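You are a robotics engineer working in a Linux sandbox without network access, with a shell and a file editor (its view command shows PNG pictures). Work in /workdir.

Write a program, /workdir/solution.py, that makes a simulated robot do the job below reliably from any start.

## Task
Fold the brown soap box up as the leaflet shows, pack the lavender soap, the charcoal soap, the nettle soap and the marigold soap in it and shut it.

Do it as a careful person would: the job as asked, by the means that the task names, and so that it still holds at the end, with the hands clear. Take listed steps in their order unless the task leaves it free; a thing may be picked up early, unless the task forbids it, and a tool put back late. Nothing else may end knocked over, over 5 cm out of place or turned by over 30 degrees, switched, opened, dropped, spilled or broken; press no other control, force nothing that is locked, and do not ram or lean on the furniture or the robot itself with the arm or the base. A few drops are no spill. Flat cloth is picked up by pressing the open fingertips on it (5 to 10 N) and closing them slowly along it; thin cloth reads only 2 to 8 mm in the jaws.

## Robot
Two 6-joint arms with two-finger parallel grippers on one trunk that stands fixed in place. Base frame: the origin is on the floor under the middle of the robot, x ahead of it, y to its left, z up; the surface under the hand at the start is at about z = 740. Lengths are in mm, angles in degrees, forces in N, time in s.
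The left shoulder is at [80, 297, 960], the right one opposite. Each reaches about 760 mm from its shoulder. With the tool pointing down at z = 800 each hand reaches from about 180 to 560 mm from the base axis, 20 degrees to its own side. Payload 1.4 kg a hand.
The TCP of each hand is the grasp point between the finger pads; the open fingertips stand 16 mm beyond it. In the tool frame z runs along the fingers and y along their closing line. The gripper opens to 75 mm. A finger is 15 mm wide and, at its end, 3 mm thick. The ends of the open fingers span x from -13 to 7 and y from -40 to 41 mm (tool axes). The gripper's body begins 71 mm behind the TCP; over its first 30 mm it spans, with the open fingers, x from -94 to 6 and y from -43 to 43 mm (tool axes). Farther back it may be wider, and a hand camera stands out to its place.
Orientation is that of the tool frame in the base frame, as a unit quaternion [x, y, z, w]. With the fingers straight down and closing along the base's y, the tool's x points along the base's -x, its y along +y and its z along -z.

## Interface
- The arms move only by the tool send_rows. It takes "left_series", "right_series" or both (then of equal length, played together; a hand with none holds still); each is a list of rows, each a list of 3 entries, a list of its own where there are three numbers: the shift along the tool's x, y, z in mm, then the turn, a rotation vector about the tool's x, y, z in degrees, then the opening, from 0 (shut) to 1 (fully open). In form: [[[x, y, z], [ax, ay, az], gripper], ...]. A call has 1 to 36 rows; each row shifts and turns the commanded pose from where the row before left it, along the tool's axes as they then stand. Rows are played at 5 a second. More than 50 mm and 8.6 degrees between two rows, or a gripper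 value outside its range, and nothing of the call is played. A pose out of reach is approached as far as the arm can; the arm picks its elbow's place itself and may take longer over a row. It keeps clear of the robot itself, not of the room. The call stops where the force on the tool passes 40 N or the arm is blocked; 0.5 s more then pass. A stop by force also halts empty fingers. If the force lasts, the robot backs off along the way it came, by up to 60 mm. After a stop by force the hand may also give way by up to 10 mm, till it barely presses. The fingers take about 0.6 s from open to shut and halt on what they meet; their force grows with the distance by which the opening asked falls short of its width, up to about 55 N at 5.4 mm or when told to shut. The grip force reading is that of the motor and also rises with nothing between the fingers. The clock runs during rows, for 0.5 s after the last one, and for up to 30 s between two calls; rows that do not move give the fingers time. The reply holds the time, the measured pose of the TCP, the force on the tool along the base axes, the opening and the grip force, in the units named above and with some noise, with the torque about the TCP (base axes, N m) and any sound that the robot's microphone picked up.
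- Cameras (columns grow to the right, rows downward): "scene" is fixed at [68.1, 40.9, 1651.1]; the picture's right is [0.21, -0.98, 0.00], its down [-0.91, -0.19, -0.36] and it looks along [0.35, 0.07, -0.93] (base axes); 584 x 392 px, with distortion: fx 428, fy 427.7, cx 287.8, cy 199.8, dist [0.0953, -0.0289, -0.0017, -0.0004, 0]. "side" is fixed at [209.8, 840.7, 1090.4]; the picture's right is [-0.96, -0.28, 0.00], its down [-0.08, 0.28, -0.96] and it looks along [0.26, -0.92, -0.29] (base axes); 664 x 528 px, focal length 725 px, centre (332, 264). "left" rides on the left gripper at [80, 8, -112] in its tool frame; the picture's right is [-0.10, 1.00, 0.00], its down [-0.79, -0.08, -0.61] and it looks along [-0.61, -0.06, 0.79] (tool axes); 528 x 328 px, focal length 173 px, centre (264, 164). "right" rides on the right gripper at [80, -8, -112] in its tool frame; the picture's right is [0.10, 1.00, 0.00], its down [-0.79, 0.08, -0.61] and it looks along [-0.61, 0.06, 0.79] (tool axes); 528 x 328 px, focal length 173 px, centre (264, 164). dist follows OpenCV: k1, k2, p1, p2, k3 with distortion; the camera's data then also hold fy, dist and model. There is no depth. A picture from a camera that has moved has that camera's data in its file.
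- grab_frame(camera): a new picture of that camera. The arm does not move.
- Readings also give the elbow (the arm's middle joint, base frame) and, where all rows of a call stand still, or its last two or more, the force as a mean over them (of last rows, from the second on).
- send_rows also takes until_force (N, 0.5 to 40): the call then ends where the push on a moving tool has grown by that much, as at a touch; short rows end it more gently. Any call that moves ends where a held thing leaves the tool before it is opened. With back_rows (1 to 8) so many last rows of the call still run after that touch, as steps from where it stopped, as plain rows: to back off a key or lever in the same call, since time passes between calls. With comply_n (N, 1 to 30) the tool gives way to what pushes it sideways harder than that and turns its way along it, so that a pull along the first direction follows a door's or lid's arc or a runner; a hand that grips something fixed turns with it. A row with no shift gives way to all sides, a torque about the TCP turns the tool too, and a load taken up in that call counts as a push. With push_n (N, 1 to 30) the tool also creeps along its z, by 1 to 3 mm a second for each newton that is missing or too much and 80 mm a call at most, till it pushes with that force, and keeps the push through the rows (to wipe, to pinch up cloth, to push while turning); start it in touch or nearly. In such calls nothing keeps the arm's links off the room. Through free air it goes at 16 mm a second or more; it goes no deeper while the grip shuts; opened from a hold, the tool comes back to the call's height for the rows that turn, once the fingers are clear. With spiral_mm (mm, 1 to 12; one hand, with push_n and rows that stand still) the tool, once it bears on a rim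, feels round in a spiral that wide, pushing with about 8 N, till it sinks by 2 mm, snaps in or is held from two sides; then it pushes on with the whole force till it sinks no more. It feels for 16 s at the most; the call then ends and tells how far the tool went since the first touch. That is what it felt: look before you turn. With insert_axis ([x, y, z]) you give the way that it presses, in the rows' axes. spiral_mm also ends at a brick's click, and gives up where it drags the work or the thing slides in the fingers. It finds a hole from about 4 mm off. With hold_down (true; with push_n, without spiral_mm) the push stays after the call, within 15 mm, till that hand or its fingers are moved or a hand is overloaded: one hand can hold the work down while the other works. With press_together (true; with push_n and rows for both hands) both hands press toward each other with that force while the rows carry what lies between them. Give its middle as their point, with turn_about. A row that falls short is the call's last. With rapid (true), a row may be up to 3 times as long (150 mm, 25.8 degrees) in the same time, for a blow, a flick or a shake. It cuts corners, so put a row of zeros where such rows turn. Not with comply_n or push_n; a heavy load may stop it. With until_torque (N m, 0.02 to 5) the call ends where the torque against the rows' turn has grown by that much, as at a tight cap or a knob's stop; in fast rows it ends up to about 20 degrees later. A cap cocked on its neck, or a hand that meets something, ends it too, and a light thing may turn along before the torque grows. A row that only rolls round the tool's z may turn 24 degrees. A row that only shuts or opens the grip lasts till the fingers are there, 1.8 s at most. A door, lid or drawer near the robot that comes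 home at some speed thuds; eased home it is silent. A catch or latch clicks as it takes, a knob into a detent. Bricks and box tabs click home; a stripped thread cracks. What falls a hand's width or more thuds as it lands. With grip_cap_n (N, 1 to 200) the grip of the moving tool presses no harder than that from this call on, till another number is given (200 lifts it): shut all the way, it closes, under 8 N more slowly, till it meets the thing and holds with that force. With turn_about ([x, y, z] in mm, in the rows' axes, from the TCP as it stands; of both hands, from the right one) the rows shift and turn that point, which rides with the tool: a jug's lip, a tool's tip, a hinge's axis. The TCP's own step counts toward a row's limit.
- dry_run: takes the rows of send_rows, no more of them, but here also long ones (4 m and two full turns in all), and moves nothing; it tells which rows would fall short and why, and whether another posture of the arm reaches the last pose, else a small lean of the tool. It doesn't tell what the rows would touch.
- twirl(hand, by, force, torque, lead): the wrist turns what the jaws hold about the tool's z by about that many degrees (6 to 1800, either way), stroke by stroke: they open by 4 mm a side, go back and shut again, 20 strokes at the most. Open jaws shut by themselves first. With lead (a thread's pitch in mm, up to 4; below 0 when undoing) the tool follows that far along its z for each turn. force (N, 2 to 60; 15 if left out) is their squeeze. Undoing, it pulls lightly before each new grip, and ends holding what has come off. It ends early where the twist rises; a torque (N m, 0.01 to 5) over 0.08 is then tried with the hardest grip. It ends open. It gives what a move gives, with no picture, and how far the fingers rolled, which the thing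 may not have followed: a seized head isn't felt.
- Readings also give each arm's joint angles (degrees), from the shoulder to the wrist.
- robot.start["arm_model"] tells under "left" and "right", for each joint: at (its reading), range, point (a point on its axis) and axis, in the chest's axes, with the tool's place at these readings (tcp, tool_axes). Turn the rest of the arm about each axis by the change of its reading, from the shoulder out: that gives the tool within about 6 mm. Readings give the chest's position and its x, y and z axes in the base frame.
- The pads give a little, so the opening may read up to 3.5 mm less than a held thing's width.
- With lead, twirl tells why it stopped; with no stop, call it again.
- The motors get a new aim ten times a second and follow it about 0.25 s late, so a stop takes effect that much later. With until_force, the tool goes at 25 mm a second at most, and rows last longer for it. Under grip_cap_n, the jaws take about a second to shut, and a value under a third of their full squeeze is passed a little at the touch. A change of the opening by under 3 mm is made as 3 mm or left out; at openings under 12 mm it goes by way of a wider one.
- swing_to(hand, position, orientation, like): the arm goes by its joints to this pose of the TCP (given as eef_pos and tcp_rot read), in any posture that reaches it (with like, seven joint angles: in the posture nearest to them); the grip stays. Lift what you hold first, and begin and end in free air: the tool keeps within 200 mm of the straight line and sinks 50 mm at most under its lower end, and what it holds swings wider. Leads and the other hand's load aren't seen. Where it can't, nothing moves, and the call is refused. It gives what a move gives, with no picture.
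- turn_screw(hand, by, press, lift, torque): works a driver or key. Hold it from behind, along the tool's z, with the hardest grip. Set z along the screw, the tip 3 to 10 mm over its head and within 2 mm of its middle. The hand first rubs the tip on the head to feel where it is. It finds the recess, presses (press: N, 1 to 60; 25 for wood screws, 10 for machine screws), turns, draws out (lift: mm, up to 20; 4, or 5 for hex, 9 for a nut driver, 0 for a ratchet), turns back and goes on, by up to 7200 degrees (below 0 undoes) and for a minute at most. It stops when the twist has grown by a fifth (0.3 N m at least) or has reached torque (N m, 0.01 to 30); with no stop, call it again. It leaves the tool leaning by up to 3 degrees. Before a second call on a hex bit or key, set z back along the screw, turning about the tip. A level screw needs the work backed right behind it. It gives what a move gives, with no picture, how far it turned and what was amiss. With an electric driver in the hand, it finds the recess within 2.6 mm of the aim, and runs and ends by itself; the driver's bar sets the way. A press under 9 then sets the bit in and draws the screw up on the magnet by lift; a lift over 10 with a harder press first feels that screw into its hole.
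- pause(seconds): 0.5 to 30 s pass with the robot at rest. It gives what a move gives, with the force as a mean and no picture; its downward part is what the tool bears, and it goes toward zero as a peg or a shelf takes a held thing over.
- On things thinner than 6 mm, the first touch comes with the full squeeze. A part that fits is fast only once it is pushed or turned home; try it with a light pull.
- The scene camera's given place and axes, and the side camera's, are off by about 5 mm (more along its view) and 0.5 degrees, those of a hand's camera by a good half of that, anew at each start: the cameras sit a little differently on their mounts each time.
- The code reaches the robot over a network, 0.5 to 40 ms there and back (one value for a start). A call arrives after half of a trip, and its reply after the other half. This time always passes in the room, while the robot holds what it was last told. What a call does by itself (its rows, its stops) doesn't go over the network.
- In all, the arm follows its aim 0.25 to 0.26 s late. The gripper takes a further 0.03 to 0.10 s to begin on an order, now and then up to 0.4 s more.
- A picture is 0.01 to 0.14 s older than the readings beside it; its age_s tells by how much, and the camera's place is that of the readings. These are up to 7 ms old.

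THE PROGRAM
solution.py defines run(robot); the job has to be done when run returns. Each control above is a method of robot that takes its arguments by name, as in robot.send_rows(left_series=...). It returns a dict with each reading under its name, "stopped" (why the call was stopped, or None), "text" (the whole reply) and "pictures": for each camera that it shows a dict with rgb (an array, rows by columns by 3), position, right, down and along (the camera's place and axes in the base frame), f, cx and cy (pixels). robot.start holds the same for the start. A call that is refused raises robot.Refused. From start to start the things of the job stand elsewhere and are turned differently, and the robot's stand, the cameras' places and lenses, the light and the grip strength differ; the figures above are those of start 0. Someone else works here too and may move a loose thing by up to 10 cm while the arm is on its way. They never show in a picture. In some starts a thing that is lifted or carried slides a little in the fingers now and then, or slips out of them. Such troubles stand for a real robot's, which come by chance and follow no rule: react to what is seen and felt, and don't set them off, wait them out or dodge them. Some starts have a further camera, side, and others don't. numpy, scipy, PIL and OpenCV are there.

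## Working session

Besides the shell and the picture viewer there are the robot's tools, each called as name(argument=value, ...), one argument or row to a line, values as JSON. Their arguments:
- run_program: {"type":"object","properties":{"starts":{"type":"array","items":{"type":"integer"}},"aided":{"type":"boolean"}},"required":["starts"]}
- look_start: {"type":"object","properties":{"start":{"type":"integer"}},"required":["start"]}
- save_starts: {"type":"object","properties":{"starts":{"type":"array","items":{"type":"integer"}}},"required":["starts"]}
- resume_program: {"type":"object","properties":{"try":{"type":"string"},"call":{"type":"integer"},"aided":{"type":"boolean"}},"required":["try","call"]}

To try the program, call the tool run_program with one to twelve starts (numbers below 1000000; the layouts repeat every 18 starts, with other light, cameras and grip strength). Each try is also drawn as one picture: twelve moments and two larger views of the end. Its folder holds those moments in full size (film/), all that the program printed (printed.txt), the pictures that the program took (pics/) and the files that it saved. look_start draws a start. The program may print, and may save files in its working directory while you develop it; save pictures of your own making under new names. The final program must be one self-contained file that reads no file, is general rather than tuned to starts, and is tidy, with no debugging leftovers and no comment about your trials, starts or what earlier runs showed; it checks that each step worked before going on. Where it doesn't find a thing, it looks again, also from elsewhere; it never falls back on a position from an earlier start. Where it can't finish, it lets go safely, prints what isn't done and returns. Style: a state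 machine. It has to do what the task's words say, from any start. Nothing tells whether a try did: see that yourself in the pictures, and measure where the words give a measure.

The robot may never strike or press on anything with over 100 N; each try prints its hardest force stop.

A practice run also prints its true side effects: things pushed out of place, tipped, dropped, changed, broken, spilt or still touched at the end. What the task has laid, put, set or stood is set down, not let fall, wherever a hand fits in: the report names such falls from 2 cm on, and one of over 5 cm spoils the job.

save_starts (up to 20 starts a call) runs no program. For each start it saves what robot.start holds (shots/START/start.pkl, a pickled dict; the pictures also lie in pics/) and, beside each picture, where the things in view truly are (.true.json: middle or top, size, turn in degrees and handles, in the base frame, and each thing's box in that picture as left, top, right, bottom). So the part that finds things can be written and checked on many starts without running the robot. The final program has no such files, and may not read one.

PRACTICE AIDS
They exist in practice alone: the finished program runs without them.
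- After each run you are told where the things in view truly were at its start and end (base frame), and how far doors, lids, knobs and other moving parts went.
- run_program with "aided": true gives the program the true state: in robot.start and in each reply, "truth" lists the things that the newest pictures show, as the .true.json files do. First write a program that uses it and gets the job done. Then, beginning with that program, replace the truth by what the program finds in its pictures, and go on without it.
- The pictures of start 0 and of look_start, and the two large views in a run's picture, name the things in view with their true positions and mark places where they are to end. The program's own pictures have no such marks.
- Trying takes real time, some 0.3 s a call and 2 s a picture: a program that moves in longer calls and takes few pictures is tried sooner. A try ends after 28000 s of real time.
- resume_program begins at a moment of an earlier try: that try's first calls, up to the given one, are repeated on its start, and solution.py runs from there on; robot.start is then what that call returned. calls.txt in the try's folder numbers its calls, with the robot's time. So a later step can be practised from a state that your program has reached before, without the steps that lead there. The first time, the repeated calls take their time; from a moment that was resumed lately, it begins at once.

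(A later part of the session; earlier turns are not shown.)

```bash
cd /workdir; ls; wc -l src/*.py; cat e.py
```

```text
__pycache__
dev.py
e.py
lab.py
last.sh
mk.sh
mont.py
old
out.txt
outs.sh
ov.py
pics
runs
shots
show.py
solution.py
src
start0
sub.py
tab.py
tc.py
te.py
ts.py
tt.py
v
vb.sh
verb.txt
   120 src/a_geom.py
   168 src/b_arm.py
   110 src/c_view.py
   181 src/d_box.py
   113 src/d_soap.py
   195 src/d_track.py
   205 src/e_rig.py
   174 src/f_setup.py
   380 src/g_fold.py
   163 src/h_soap.py
   197 src/i_shut.py
   222 src/j_main.py
   178 src/y_dev.py
  2406 total
CAMS = lambda arm, n: (('side', 'scene') if 'side' in SPY[0].start['pictures'] else ('scene',)) if arm.side < 0 or n == 1 else ()
DEV.update(troubles=1, resume=[('092_start54', 638), ('092_start62', 717), ('092_start66', 630)], stop='tucking', verbose=dict.fromkeys(('lower_lid',), CAMS), visits=1)
```

```bash
cd /workdir; cat src/i_shut.py
```

```text
# ---------------------------------------------------------------- shutting the lid

def from_side(side, slant):
    """The tool's rotation, on the flat blank, that pinches a panel of the lid from beside it."""
    return rot([0, 90, 0]) @ orient(-90 * side, slant)


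def scoop(rig, arm, rise, radius, v, behind=-2, slant=60):
    """The open fingers astride the lid's side edge, the lid standing at rise degrees."""
    R = yaw(rig.box.heading) @ rot([0, np.interp(rise, (60, 88), (14, 0)), 0]) @ orient(-90 * arm.side, slant)
    return Aim(rig.box.at((END_U + radius * cos(rise) - behind, arm.side * v, radius * sin(rise))), R, OPENING)


def fold_flap(rig):
    """One hand holds the front wall; the other stands the lid up and turns the tuck flap over."""
    arm = rig.nearer(rig.box.y)
    s, holder, R = arm.side, rig.other(arm), from_side(arm.side, 60)
    rig.unsure = {"back": (10, 95), "lid": (-10, 70), "flap": (-10, 110)}

    def on_wall(z, gap=None, force=0):
        return rig.on_box((3.4 - END_U, -60 * s, z), 90 * s, 20, 0, gap, force=(0, 0, -force))

    def aim(back, lid, flap, gap=None, out=0):
        return rig.on_panel("flap", {"back": back, "lid": lid, "flap": flap},
                            vec(FLAP_U + 11, 42 * s, CARD / 2) - out * R[:, 2], R, gap)

    rig.swing({holder: [on_wall(80, 30)]})
    rig.move(holder, on_wall(24))
    rig.settle(holder)
    rig.pinch(holder)
    rig.move(holder, on_wall(24, 0, 10))
    rise = lid_rise(rig.box) + 4
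    rig.swing({arm: [scoop(rig, arm, rise, 110, 170).shifted(50 * UP, OPENING)]})
    rig.move(arm, *[scoop(rig, arm, *way) for way in ((rise, 110, 160), (rise, 110, 101), (65, 115, 98, 15),
                                                     (88, 135, 90, 32), (88, 185, 70, 32), (88, 188, 42, 32))])
    rig.settle(arm)
    rig.move(arm, aim(80, 8, 0, 8).trimmed(arm.aim.trim), step=8)
    rig.pinch(arm)
    for way in ((65, 10, 35), (50, 10, 75), (38, 8, 110), (32, 8, 124)):
        rig.move(arm, aim(*way))
    rig.move(arm, aim(36, 7, 90), aim(40, 6, 62))
    rig.grip(24, arm)
    rig.move(arm, aim(40, 6, 62, 24, 110))
    rig.move(holder, on_wall(24))
    rig.grip(30, holder)
    rig.box.folds.update({"back": 40, "lid": 4, "flap": 60})
    rig.lift(arm, holder)


def fold_wing(rig, arm):
    """One hand bears on a soap; the other pinches a wing, creases the lid by it if need be, and turns it in."""
    s, holder, name, R = arm.side, rig.other(arm), arm.name + " wing", from_side(arm.side, 68)
    rise, lid = lid_rise(rig.box) + 4, rig.box.folds["lid"] + 2
    rig.unsure = {"back": (10, 95), "lid": (-10, 70), "flap": (20, 100), name: (-10, 110)}

    def on_soap(z, force=0):
        return rig.on_box((-24, -48 * s, z), 30 * s, 26, 31 * s, 0, force=(0, 0, -force))

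    def aim(back, lid, wing=0, gap=None, out=0, force=0):
        return rig.on_panel(name, {"back": back, "lid": lid, name: wing}, vec(182, 93 * s, CARD / 2) - out * R[:, 2], R,
                            gap, force * vec(sin(back), 0, -cos(back)))

    rig.swing({holder: [on_soap(90)], arm: [scoop(rig, arm, rise, 108, 170).shifted(40 * UP, OPENING)]})
    rig.move(holder, on_soap(29), on_soap(27, 20), step=15)
    rig.move(arm, *[scoop(rig, arm, *way) for way in ((rise, 108, 160), (rise, 108, 101), (70, 108, 96, 30, 68))])
    rig.settle(arm)
    rig.move(arm, aim(74 - lid, lid, 0, 8).trimmed(arm.aim.trim), step=8)
    rig.settle(arm)
    rig.pinch(arm)
    if lid < 22:
        for back, lid, force in ((70, 22, 3), (58, 38, 4), (50, 50, 4), (46, 57, 3), (47, 30, 0)):
            rig.move(arm, aim(back, lid, force=force))
    for angles in ((20, 40, 60), (80, 100, 115, 128), (100, 80, 62)):
        rig.move(arm, *[aim(74 - lid, lid, wing) for wing in angles])
    rig.move(arm, aim(42, lid, 62))
    rig.grip(20, arm)
    rig.move(arm, aim(42, lid, 62, 20, 60))
    rig.box.folds.update({"back": 42, "lid": lid, name: 60})
    rig.lift(holder)
    rig.park()


def lower_lid(rig):
    """Two fingertips squeeze the wings in and carry the lid down by them, to between the side walls."""
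    folds = dict(rig.box.folds)
    back, lid = folds["back"], folds["lid"]
    rig.unsure = {"back": (20, 95), "lid": (0, 95), "flap": (0, 100), "left wing": (20, 110), "right wing": (20, 110)}

    def aim(arm, back, lid, wing=None, squeeze=0, off=0, lead=0):
        s, name = arm.side, arm.name + " wing"
        place = rig.on_panel(name, {"back": back, "lid": lid, name: wing or folds[name]}, vec(203, 108 * s, -3 - off),
                             np.eye(3)).place
        force = -lead * sin(back + lid), -s * squeeze, lead * cos(back + lid)
        return rig.on_box(rig.box.local(place), 0, 20, -28 * s, 0, force=force)

    rig.swing({arm: [aim(arm, back, lid, off=15).shifted(vec(0, 30 * arm.side, 20), 0)] for arm in rig.arms})
    rig.together(lambda arm: [aim(arm, back, lid, off=6)], 15)
    rig.settle(*rig.arms)
    ways = [(back + 2, lid + 1, 75, 2), (back + 4, lid + 2, 92, 4.5), (55, 30, 105, 6), (68, 40, 105, 6.5, 0, 0.5),
            (81, 50, 105, 6.5, 0, 0.7), (90, 58, 105, 6.5, 0, 1), (90, 67, 102, 6, 0, 1)]
    rig.trace({arm: [aim(arm, *way) for way in ways] for arm in rig.arms}, 3)
    rig.together(lambda arm: [aim(arm, 90, 67, 96), aim(arm, 90, 67, 90, off=12), aim(arm, 90, 67, 90, off=25)], 12)
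    rig.box.folds.update({"back": 87, "lid": 71, "left wing": 87, "right wing": 87})
    rig.lift(*rig.arms)


def lid_slope(box):
    return 180 - box.folds["back"] - box.folds["lid"]


def flap_edge(box):
    """u and z of the tuck flap's free edge."""
    turn, shift = box.frames()["flap"]
    return box.local(turn @ vec(BLANK[:, 0].max(), 0, CARD / 2) + shift)[::2]


def at_flap(rig, arm, u, z, push=0, down=0, lean=None):
    """The shut fingertips at the front of the box, leaning so as to reach in under the lid."""
    lean = np.interp(u, (-96, -72), (12, 25)) if lean is None else lean
    return rig.on_box((u, 22 * arm.side, z), -90 * arm.side, 24, lean * arm.side, 0, force=(push, 0, -down))


def lift_lid(rig):
    """Raises a lid that has come down with its flap outside, by a fingertip under the flap's edge."""
    arm = rig.nearer(rig.box.y)
    edge, height = flap_edge(rig.box)
    rig.unsure = {"back": (70, 95), "lid": (50, 100), "flap": (-20, 110)}
    rig.swing({arm: [at_flap(rig, arm, edge - 13, height + 55)]})
    rig.move(arm, at_flap(rig, arm, edge - 13, height - 14), step=15)
    rig.settle(arm)
    rig.move(arm, at_flap(rig, arm, -82, height - 14, 1.5, lean=32), at_flap(rig, arm, -80, 48, 1.5, -2, 32),
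             at_flap(rig, arm, -78, 66, 1, -1.5, 32), step=8)
    rig.move(arm, at_flap(rig, arm, -100, 70), step=15)
    rig.box.folds["lid"] = 68
    rig.lift(arm)


def tuck_flap(rig):
    """One fingertip takes the flap's edge in past the front wall and down, while the other presses the lid after it."""
    arm = rig.nearer(rig.box.y)
    s, holder, slope, (edge, height) = arm.side, rig.other(arm), lid_slope(rig.box), flap_edge(rig.box)
    rig.unsure = {"back": (70, 95), "lid": (50, 100), "flap": (-20, 110)}

    def on_lid(slope, force=0, up=0):
        return rig.on_box((END_U + 1 - 50 * cos(slope), -22 * s, 43.5 + 50 * sin(slope) + up), 0, 6, 28 * s, 0,
                          force=(-0.4 * min(force, 9), 0, -force))

    def slope_now():
        u, _, z = rig.fingertip(holder)
        return bearing(END_U + 1 - u, z - 43.5)

    def aim(*where):
        return at_flap(rig, arm, *where)

    rig.swing({holder: [on_lid(slope, up=50)]})
    rig.move(holder, on_lid(slope, up=9))
    rig.swing({arm: [aim(edge - 13, height + 45)]})
    rig.move(arm, aim(edge - 13, height - 8), step=15)
    rig.settle(arm, holder, within=1.5)
    rig.trace({arm: [aim(edge + 2, height - 8, 1)]}, 2)
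    z = max(height - 10, 52)
    rig.trace({arm: [aim(-76, z, 1.5)]}, 2)
    rig.move(holder, on_lid(slope, 6.5), step=8)
    rig.trace({arm: [aim(-66, max(z - 6, 52), 2.5), aim(-56, max(z - 10, 52), 3), aim(-53, max(z - 14, 52), 3)]}, 3)
    for slope, force, z in ((15, 8, 46), (12, 9, 39), (9, 10, 35)):
        rig.play({holder: holder.rows([on_lid(slope, force)]), arm: arm.rows([aim(-54, z, 3.5, 1.5)], 8)})
    for force in range(12, 25, 2):
        if slope_now() < 8 or rig.fingertip(arm)[2] > 44:
            break
        rig.move(holder, on_lid(7, force))
    tucked = slope_now() < 11
    rig.move(holder, on_lid(slope_now(), 9 * tucked))
    rig.move(arm, aim(-59, 38), aim(-68, 53), aim(-88, 72), step=15)
    if tucked:
        rig.move(holder, on_lid(0, 8), step=8)
        rig.box.folds.update({"back": 89, "lid": 90, "flap": 90})
    rig.lift(arm, holder)


def press_lid(rig):
    """Presses the lid's front down level with the walls."""
    arm = rig.nearer(rig.box.y)
    rig.unsure = {"lid": (60, 100)}

    def aim(z, force=0):
        return rig.on_box((-45, 0, z), -45 * arm.side, 10, 0, 0, force=(0, 0, -force))

    rig.swing({arm: [aim(110)]})
    rig.move(arm, aim(70))
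    rig.settle(arm)
    for force in (0, 2, 4, 6, 9):
        rig.move(arm, aim(44, force), step=8)
        if rig.fingertip(arm)[2] < 45:
            break
    rig.lift(arm)
```

```bash
cd /workdir; cat src/j_main.py src/y_dev.py
```

```text
# ---------------------------------------------------------------- the states
# Each state looks at what is known, does one thing about it and comes round again to check that,
# or names the next state.

def locate_soaps(rig):
    """Finds all four soaps: from above, and where that does not show them, with the hand cameras."""
    views = [rig.overview()]
    found = find_soaps(rig, views, FLAT)
    for x, y in ((None, None), (400, 230), (470, 120), (330, 120)):
        for arm in rig.arms:
            if len(found) < len(SOAP_NAMES):
                if x:
                    rig.swing({arm: [Aim((x, y * arm.side, TABLE + 190), orient(-25 * arm.side, 35), OPENING)]})
                    rig.rest()
                views += [rig.look(arm), rig.overview()]
                found = {**find_soaps(rig, views[-2:], FLAT), **found}
                rig.park(arm)
    if len(found) < len(SOAP_NAMES):
        found = {**find_soaps(rig, views, ON_EDGE), **found}
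    if len(found) < len(SOAP_NAMES):
        raise Trouble("not all soaps are to be seen")
    rig.soaps = found


def on_station(rig, x):
    """Whether the box stands at x on its lane; if not, takes it there."""
    box = rig.box
    overreaching = lid_rise(box) < 6 and box.outline()[:, 0].max() > rig.room[1] + 10
    if (abs(box.pose - (x, rig.lane, 0)) < (16, 22, 6)).all() and not overreaching:
        return True
    shift_box(rig, x)
    rig.inspect()
    return False


def surveying(rig):
    survey(rig)
    locate_soaps(rig)
    rig.table |= raster([soap.outline(20) for soap in rig.soaps.values()])
    rig.lane = choose_lane(rig)
    return clearing


def clearing(rig):
    for soap in in_the_way(rig, rig.lane):
        put_aside(rig, soap)
        locate_soaps(rig)
        return clearing
    rig.inspect()
    return turning


def turning(rig):
    if abs(rig.box.heading) <= SKEW:
        return raising_sides
    turn_blank(rig)
    rig.inspect()
    return turning


def raising_sides(rig):
    for arm in rig.arms:
        if rig.box.folds[arm.name + " side"] < 76:
            raise_side(rig, arm)
            rig.inspect()
            return raising_sides
    return folding_back_ears


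def folding_back_ears(rig):
    for arm in rig.arms:
        if rig.box.folds[arm.name + " back ear"] < 78:
            if on_station(rig, stations(rig)[0]):
                fold_ear(rig, arm, 1)
                rig.inspect()
            return folding_back_ears
    return easing_back


def easing_back(rig):
    if lid_rise(rig.box) > 26:
        return folding_front_ears
    if lid_rise(rig.box) > 6:
        raise_back(rig)
        rig.inspect()
    elif on_station(rig, stations(rig)[0]):
        tip_tray(rig)
        rig.inspect()
        if lid_rise(rig.box) < 6:
            rig.room = rig.room[0], max(rig.box.outline()[:, 0].max() - 15, rig.room[0] + 443)
    return easing_back


def folding_front_ears(rig):
    for arm in rig.arms:
        if rig.box.folds[arm.name + " front ear"] < 72:
            if on_station(rig, stations(rig)[1]):
                fold_ear(rig, arm, -1)
                rig.inspect()
            return folding_front_ears
    return raising_front


def raising_front(rig):
    if not on_station(rig, stations(rig)[1]):
        return raising_front
    if sum(front_folds(rig.box)) < 38:
        pry_front(rig)
        rig.inspect()
    if sum(front_folds(rig.box)) < 25:
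        return raising_front
    knead_front(rig)
    rig.inspect()
    return rolling_front


def rolling_front(rig):
    if front_is_locked(rig.box):
        return seating_front
    front, bend = front_folds(rig.box)
    if front < 29 or bend < 22:
        return raising_front
    if on_station(rig, stations(rig)[1]):
        roll_front(rig)
        rig.inspect()
    return rolling_front


def seating_front(rig):
    seat_front(rig)
    rig.inspect()
    if not front_is_locked(rig.box):
        return rolling_front
    tray = [name for name in PANELS if name.split()[-1] in ("front", "top", "inner", "side", "ear")]
    rig.box.folds.update(dict.fromkeys(tray, 89.5))
    rig.box.fixed.update(tray)
    return packing


def packing(rig):
    if not on_station(rig, stations(rig)[2]):
        return packing
    locate_soaps(rig)
    loose = [soap for soap in rig.soaps.values() if not is_packed(rig, soap)]
    if not loose:
        return folding_flap
    pack_soap(rig, min(loose, key=lambda soap: np.hypot(soap.x - rig.box.x, soap.y - rig.box.y)))
    rig.inspect()
    return packing


def folding_flap(rig):
    if rig.box.folds["flap"] > 42:
        return folding_wings
    if on_station(rig, stations(rig)[2]):
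        fold_flap(rig)
        rig.inspect()
    return folding_flap


def folding_wings(rig):
    for arm in rig.arms:
        if rig.box.folds[arm.name + " wing"] < 45:
            if on_station(rig, stations(rig)[2]):
                fold_wing(rig, arm)
                rig.inspect()
            return folding_wings
    return lowering_lid


def lowering_lid(rig):
    if lid_slope(rig.box) < 32:
        return tucking
    if on_station(rig, stations(rig)[2]):
        lower_lid(rig)
        rig.inspect()
    return lowering_lid


def tucking(rig):
    slope, inside = lid_slope(rig.box), flap_edge(rig.box)[0] > -70 and lid_slope(rig.box) < 13
    if slope > 32:
        return lowering_lid
    if inside and slope < 3:
        return None
    if inside:
        press_lid(rig)
    elif slope < 17.5:
        lift_lid(rig)
    else:
        tuck_flap(rig)
    rig.inspect()
    return tucking


def recover(rig):
    """After a step has gone wrong: lets go, and looks at what has become of the box."""
    for _ in range(2):
        try:
            rig.let_go()
            if rig.lane is not None:
                rig.inspect()
            return
        except (Trouble, rig.robot.Refused) as trouble:
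            print("while letting go:", trouble)


def run(robot):
    rig, state, visits = Rig(robot), surveying, {}
    while state:
        visits[state] = visits.get(state, 0) + 1
        if visits[state] > (14 if state in (clearing, packing) else 8):
            print("Not done: gave up while %s." % state.__name__.replace("_", " "))
            return
        try:
            state = state(rig)
        except (Trouble, robot.Refused) as trouble:
            print("%s: %s" % (state.__name__.replace("_", " "), trouble))
            recover(rig)
    print("The box is folded, packed and shut.")

# ---- dev hooks
import pickle, builtins, copy, time
np.set_printoptions(suppress=True, linewidth=200, precision=1)
_f = open('out.txt', 'w'); _v = open('verb.txt', 'w')
def note(*a, only=False):
    for f in (_v,) if only else (_f, _v): builtins.print(*[round(float(x), 2) if isinstance(x, (float, np.floating)) else x for x in a], file=f, flush=True)
def print(*a): note('##', *a)
class Abort(BaseException): pass
DEV = dict(truth_box=False, truth_soap=False, stop=None, visits=4, troubles=4, verbose=False, resume=None)
class Spy:
    def __init__(s, robot):
        s.robot = robot; s.start = robot.start; s.Refused = robot.Refused; s.n = 0; s.T = {}; s.when = {}; s.seen = []; s.log = []; s.rig = None; s.tag = ''; s.truth(robot.start)
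    def truth(s, r):
        if r.get('truth') is not None and r.get('pictures'):
            s.seen = []
            for t in r['truth']:
                k = t['name'].replace('brown soap box', '').strip() or 'box'; s.T[k] = t; s.seen.append(k); s.when[k] = s.n
    def __getattr__(s, name):
        def call(**kw):
            try: r = getattr(s.robot, name)(**kw)
            finally: s.n += 1
            s.truth(r)
            if name == 'grab_frame':
                c = kw['camera']; p = dict(r['pictures'][c]); p['rgb'] = cv2.imencode('.png', p['rgb'])[1]; g = s.rig
                s.log.append(dict(n=s.n, cam=c, pic=p, T=dict(s.T), when=dict(s.when), seen=list(s.seen), tag=s.tag, box=dump(g.box), unsure=dict(g.unsure),
                                  arms=dump(g.arms), scene=g.scene, soaps=dump(g.soaps)))
            elif name != 'dry_run':
                extra = [l for l in r['text'].split('\n') if not l.startswith(('t:', 'left_', 'right_', 'chest', 'left joints allow', 'right joints allow', 'stops so far'))]
                if extra or r['stopped']: note('   !', s.n, [l.replace('the commanded pose is now the measured one', '').replace('approached as far as the arm can', '') for l in extra])
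            return r
        return call
SAVED = {}; TOLD = {}; SPY = []
def keep(rig, tag):
    spy = rig.robot; d = {k: v for k, v in rig.__dict__.items() if k not in ('robot', 'reply')}
    SAVED[spy.n] = pickle.dumps(dict(n=spy.n, t=rig.reply["t"], T=spy.T, when=spy.when, d=dump(d), state=tag))
def dump(x):
    if isinstance(x, (Arm, Box, Aim, Soap)): return ('@', type(x).__name__, {k: dump(v) for k, v in x.__dict__.items()})
    if isinstance(x, dict): return {k: dump(v) for k, v in x.items()}
    if isinstance(x, list): return [dump(v) for v in x]
    return copy.deepcopy(x)
def undump(x):
    if isinstance(x, tuple) and len(x) == 3 and isinstance(x[0], str) and x[0] == '@':
        o = object.__new__(globals()[x[1]]); o.__dict__.update(undump(x[2]))
    if isinstance(x, tuple) and len(x) == 3 and isinstance(x[0], str) and x[0] == '@':
        if x[1] == 'Soap' and not hasattr(o, 'size'): o.size = FLAT
        if x[1] == 'Box' and not hasattr(o, 'fixed'):
            o.fixed = {'base'}
            if front_is_locked(o) and o.folds['flap'] > 30:
                tray = [name for name in PANELS if name.split()[-1] in ("front", "top", "inner", "side", "ear")]; o.folds.update(dict.fromkeys(tray, 89.5)); o.fixed.update(tray)
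        return o
    if isinstance(x, dict): return {k: undump(v) for k, v in x.items()}
    if isinstance(x, list): return [undump(v) for v in x]
    return x
def begin(robot, resume=None):
    spy = Spy(robot); SPY[:] = [spy]
    if not resume: spy.rig = Rig(spy); return spy.rig, surveying
    if isinstance(resume, list):
        def far(r):
            d = undump(pickle.loads(pickle.load(open('/workdir/runs/%s/keep.pkl' % r[0], 'rb'))[r[1]])['d'])
            return sum(np.linalg.norm(a.motor_pose[0] - robot.start[a.name + '_eef_pos']) for a in d['arms']) + abs(pickle.loads(pickle.load(open('/workdir/runs/%s/keep.pkl' % r[0], 'rb'))[r[1]]).get('t', robot.start['t']) - robot.start['t'])
        resume = min(resume, key=far); note('resume', resume, far(resume))
    SAVED.update({n: v for n, v in pickle.load(open('/workdir/runs/%s/keep.pkl' % resume[0], 'rb')).items() if n <= resume[1]})
    k = pickle.loads(SAVED[resume[1]]); rig = object.__new__(Rig); rig.__dict__.update(undump(k['d']))
    if not hasattr(rig, 'table'): rig.table = np.ones((len(XS), len(YS)), bool)
    rig.left, rig.right = rig.arms; rig.robot = spy; rig.reply = robot.start; spy.n = k['n']; spy.T = k['T']; spy.when = k['when']; spy.rig = rig
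    return rig, globals()[{'folding_front': 'raising_front'}.get(k['state'], k['state'])]
def finish(rig):
    pickle.dump(rig.robot.log, open('log.pkl', 'wb')); pickle.dump(SAVED, open('keep.pkl', 'wb'))
ints = lambda v: ','.join('%d' % round(x) for x in v)
def say(rig, arm, tag='', only=False):
    a = arm.aim; R1 = arm.pose[1]; b = rig.box; Q = yaw(-b.heading)
    note(' ', arm.name[0], rig.robot.n, ints(b.local(a.place)), ints(Q @ a.force) if a.force.any() else '', 'tip', ints(b.local(arm.point(a.point))), 'rot', ints(Q @ unrot(R1 @ a.R.T)), 'F', ints(Q @ arm.force), 'w%.1f' % arm.width, tag, only=only)
short = lambda k: ''.join(w[0] for w in k.split()).upper() if k != 'flap' else 'FL'
def angles(rig, *cams):
    seen = set(); T = rig.robot.T
    for c in cams: rig.picture(c); seen |= set(rig.robot.seen)
    if 'box' not in T: return ''
    b = T['box']
    now = {short(k): '%.0f' % T[k]['now'] for k in sorted(seen) if 'now' in T[k]}
    if 'box' in seen: now['box'] = '%d,%d,%d/%d/%d' % (*b['centre'], wrap(b['yaw'] + 90), b['tilt'])
    out = ' '.join('%s=%s' % (k, v) for k, v in now.items() if v != TOLD.get(k, '0') and (v != '-0' or k in TOLD)); TOLD.update(now)
    return '[' + out + ']'
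TNAME = {'front': 'front wall', 'top': 'wall top', 'inner': 'inner wall', 'back': 'back wall', 'lid': 'lid', 'flap': 'lid flap', 'left wing': 'left lid wing', 'right wing': 'right lid wing'}
def tpose(T):
    b = T['box']; return vec(b['centre'][0], b['centre'][1], wrap(b['yaw'] + 90))
def tback(T):
    l = T['lid']; p = tpose(T)
    return float(bearing((vec(*l['centre'][:2]) - p[:2]) @ vec(cos(p[2]), sin(p[2])) - END_U, l['centre'][2] - 741.3) - bearing(39.3 + 68.8 * cos(l['now']), 68.8 * sin(l['now'])))
def warp(off, x, y, h):
    a, b = off; d = b[2] - a[2]; return (*(b[:2] + yaw(d)[:2, :2] @ (vec(x, y) - a[:2])), wrap(h + d))
def tbox(T, off=None, when=None):
    box = Box(*(warp(off, *tpose(T)) if off else tpose(T)))
    for k in PANELS:
        t = T.get(TNAME.get(k, k))
        if t and 'now' in t: box.folds[k] = t['now']
    if when and 'lid' in T and when.get('back wall', -9) < when['lid'] - 6: box.folds['back'] = tback(T)
    return box
def tell(box, old=None):
    return '%.0f,%.0f,%.0f ' % tuple(box.pose) + ' '.join('%s=%.0f' % (short(k), v) for k, v in box.folds.items() if abs(v - (old.folds[k] if old else 0)) > 3.5)
def overlay(view, box, scale=2, colour=(0, 255, 0)):
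    im = cv2.resize(np.ascontiguousarray(view.picture['rgb'][..., ::-1]), None, fx=scale, fy=scale, interpolation=cv2.INTER_CUBIC)
    return wire(im, view, box, scale, colour)
def wire(im, view, box, scale, colour):
    F = box.frames()
    for k, (_, o, _, _) in PANELS.items():
        R, t = F[k]; P = np.c_[o, np.full(len(o), CARD / 2)] @ R.T + t
        if (view.local(P)[:, 2] > 10).all():
            cv2.polylines(im, [np.int32(((view.project(P) + .5) * scale - .5) * 16)], True, colour, 1, cv2.LINE_AA, 4)
    return im
def tsoap(rig, name):
    t = rig.robot.T[name + ' soap']; x, y, h = warp(rig.off, *t['centre'][:2], t['yaw'])
    return Soap(name, x, y, h, CARD if t['centre'][2] > 753.5 else 0.0)

def patch(rig):
    G = globals(); spy = rig.robot; real = {k: G.get(k) for k in ('survey', 'track', 'find_soaps', 'fit_soap')}; last = [None]
    def survey_(rig):
        real['survey'](rig); note('survey', tell(rig.box), 'edge', rig.edge, 'room', np.round(rig.room), 'stations', np.round(stations(rig)))
        if 'box' in spy.T: rig.off = tpose(spy.T), rig.box.pose; note('off', rig.off[1] - rig.off[0])
    def track_(box, views, unsure):
        try:
            if not DEV['truth_box']: return real['track'](box, views, unsure)
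            t = tbox(spy.T, rig.off, spy.when); box.x, box.y, box.heading = t.pose; box.folds.update(t.folds)
        finally:
            if 'box' in spy.T:
                t = tbox(spy.T, rig.off, spy.when); fresh = [k for k in PANELS if spy.when.get(TNAME.get(k, k), -9) > spy.n - 4]
                for k in PANELS:
                    if k not in fresh: t.folds[k] = box.folds[k] if abs(box.folds[k] - t.folds[k]) > 14 else t.folds[k]
                e = box.pose - t.pose; d = {k: box.folds[k] - v for k, v in t.folds.items()}; d['top'] += d.pop('inner')
                err = (ints(e) + ' ' if (abs(e) > (3.5, 3.5, 1.8)).any() else '') + ' '.join('%s%+.0f' % (short(k), v) for k, v in d.items() if abs(v) > 12.5 and not (front_is_locked(t) and front_is_locked(box) and ('ear' in k or k == 'top')))
                note('   T', tell(t, last[0]), 'tilt %d' % spy.T['box']['tilt'] if spy.T['box']['tilt'] else '', 'ERR ' + err if err else ''); last[0] = t
            else: note('   B', tell(box, last[0])); last[0] = copy.deepcopy(box)
    def find_soaps_(rig, views, size):
        if DEV['truth_soap']: return {n: tsoap(rig, n) for n in SOAP_NAMES if spy.when.get(n + ' soap', -9) > spy.n - len(views)}
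        return real['find_soaps'](rig, views, size)
    def fit_soap_(rig, view, soap):
        if not DEV['truth_soap']: return real['fit_soap'](rig, view, soap)
        s = tsoap(rig, soap.name); s.heading = soap.heading + wrap(s.heading - soap.heading, 180); return s
    G.update(survey=survey_, track=track_, find_soaps=find_soaps_, fit_soap=fit_soap_)
    def traced(name):
        f = G[name]
        def g(rig, *a, **k):
            note(' >', name, spy.n, *[x.name if hasattr(x, 'name') else np.round(x) if isinstance(x, float) else '' if isinstance(x, tuple) else x for x in a]); spy.tag = name
            if name == 'carry_soap': p = a[1]; note('     ', p[0].name, '(%.0f,%.0f,%.0f)' % (a[0].x, a[0].y, a[0].heading), '->(%.0f,%.0f)' % (p[1].x, p[1].y), p[2:])
            try: f(rig, *a, **k); spy.tag = ''
            except Trouble:
                for arm in rig.arms: say(rig, arm)
                if DEV.get('snap', True):
                    for c in ('left', 'right', 'side' if 'side' in spy.start['pictures'] else 'scene'): rig.picture(c)
                spy.tag = ''; raise
        G[name] = g
    for n in ('turn_blank shift_box raise_side fold_ear tip_tray raise_back pry_front knead_front shove_soap roll_front seat_front carry_soap fold_flap fold_wing lower_lid lift_lid tuck_flap press_lid').split(): traced(n)
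    play = Rig.play
    def play_(self, plans, *a, **o):
        play(self, plans, *a, **o)
        v = DEV['verbose'] or {}
        for arm in plans:
            if not spy.tag or not self.box: continue
            c = v[spy.tag](arm, len(plans)) if spy.tag in v else ()
            say(self, arm, angles(self, *c) if c else '', only=True)
    Rig.play = play_

def run(robot):
    rig, state = begin(robot, DEV['resume']); patch(rig); visits = {}; troubles = 0; t0 = time.time()
    try:
        while state:
            name = state.__name__
            visits[name] = visits.get(name, 0) + 1; keep(rig, name)
            if name == DEV['stop']: break
            if visits[name] > DEV['visits'] + {'clearing': 4, 'packing': 6, 'turning': 2, 'raising_sides': 4, 'folding_back_ears': 2, 'folding_front_ears': 2, 'raising_front': 2, 'rolling_front': 2, 'folding_wings': 2}.get(name, 0): note('GAVE UP', name); return
            try: state = state(rig)
            except (Trouble, robot.Refused) as trouble:
                note('## TROUBLE', rig.robot.n, name, str(trouble)[:60]); troubles += 1
                if troubles > DEV['troubles']: return
                recover(rig)
        note('END', rig.robot.n, 't', rig.reply['t'], 'real', time.time() - t0, 'clicks', rig.clicks)
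    except Abort: note('ABORT')
    finally: finish(rig)
```

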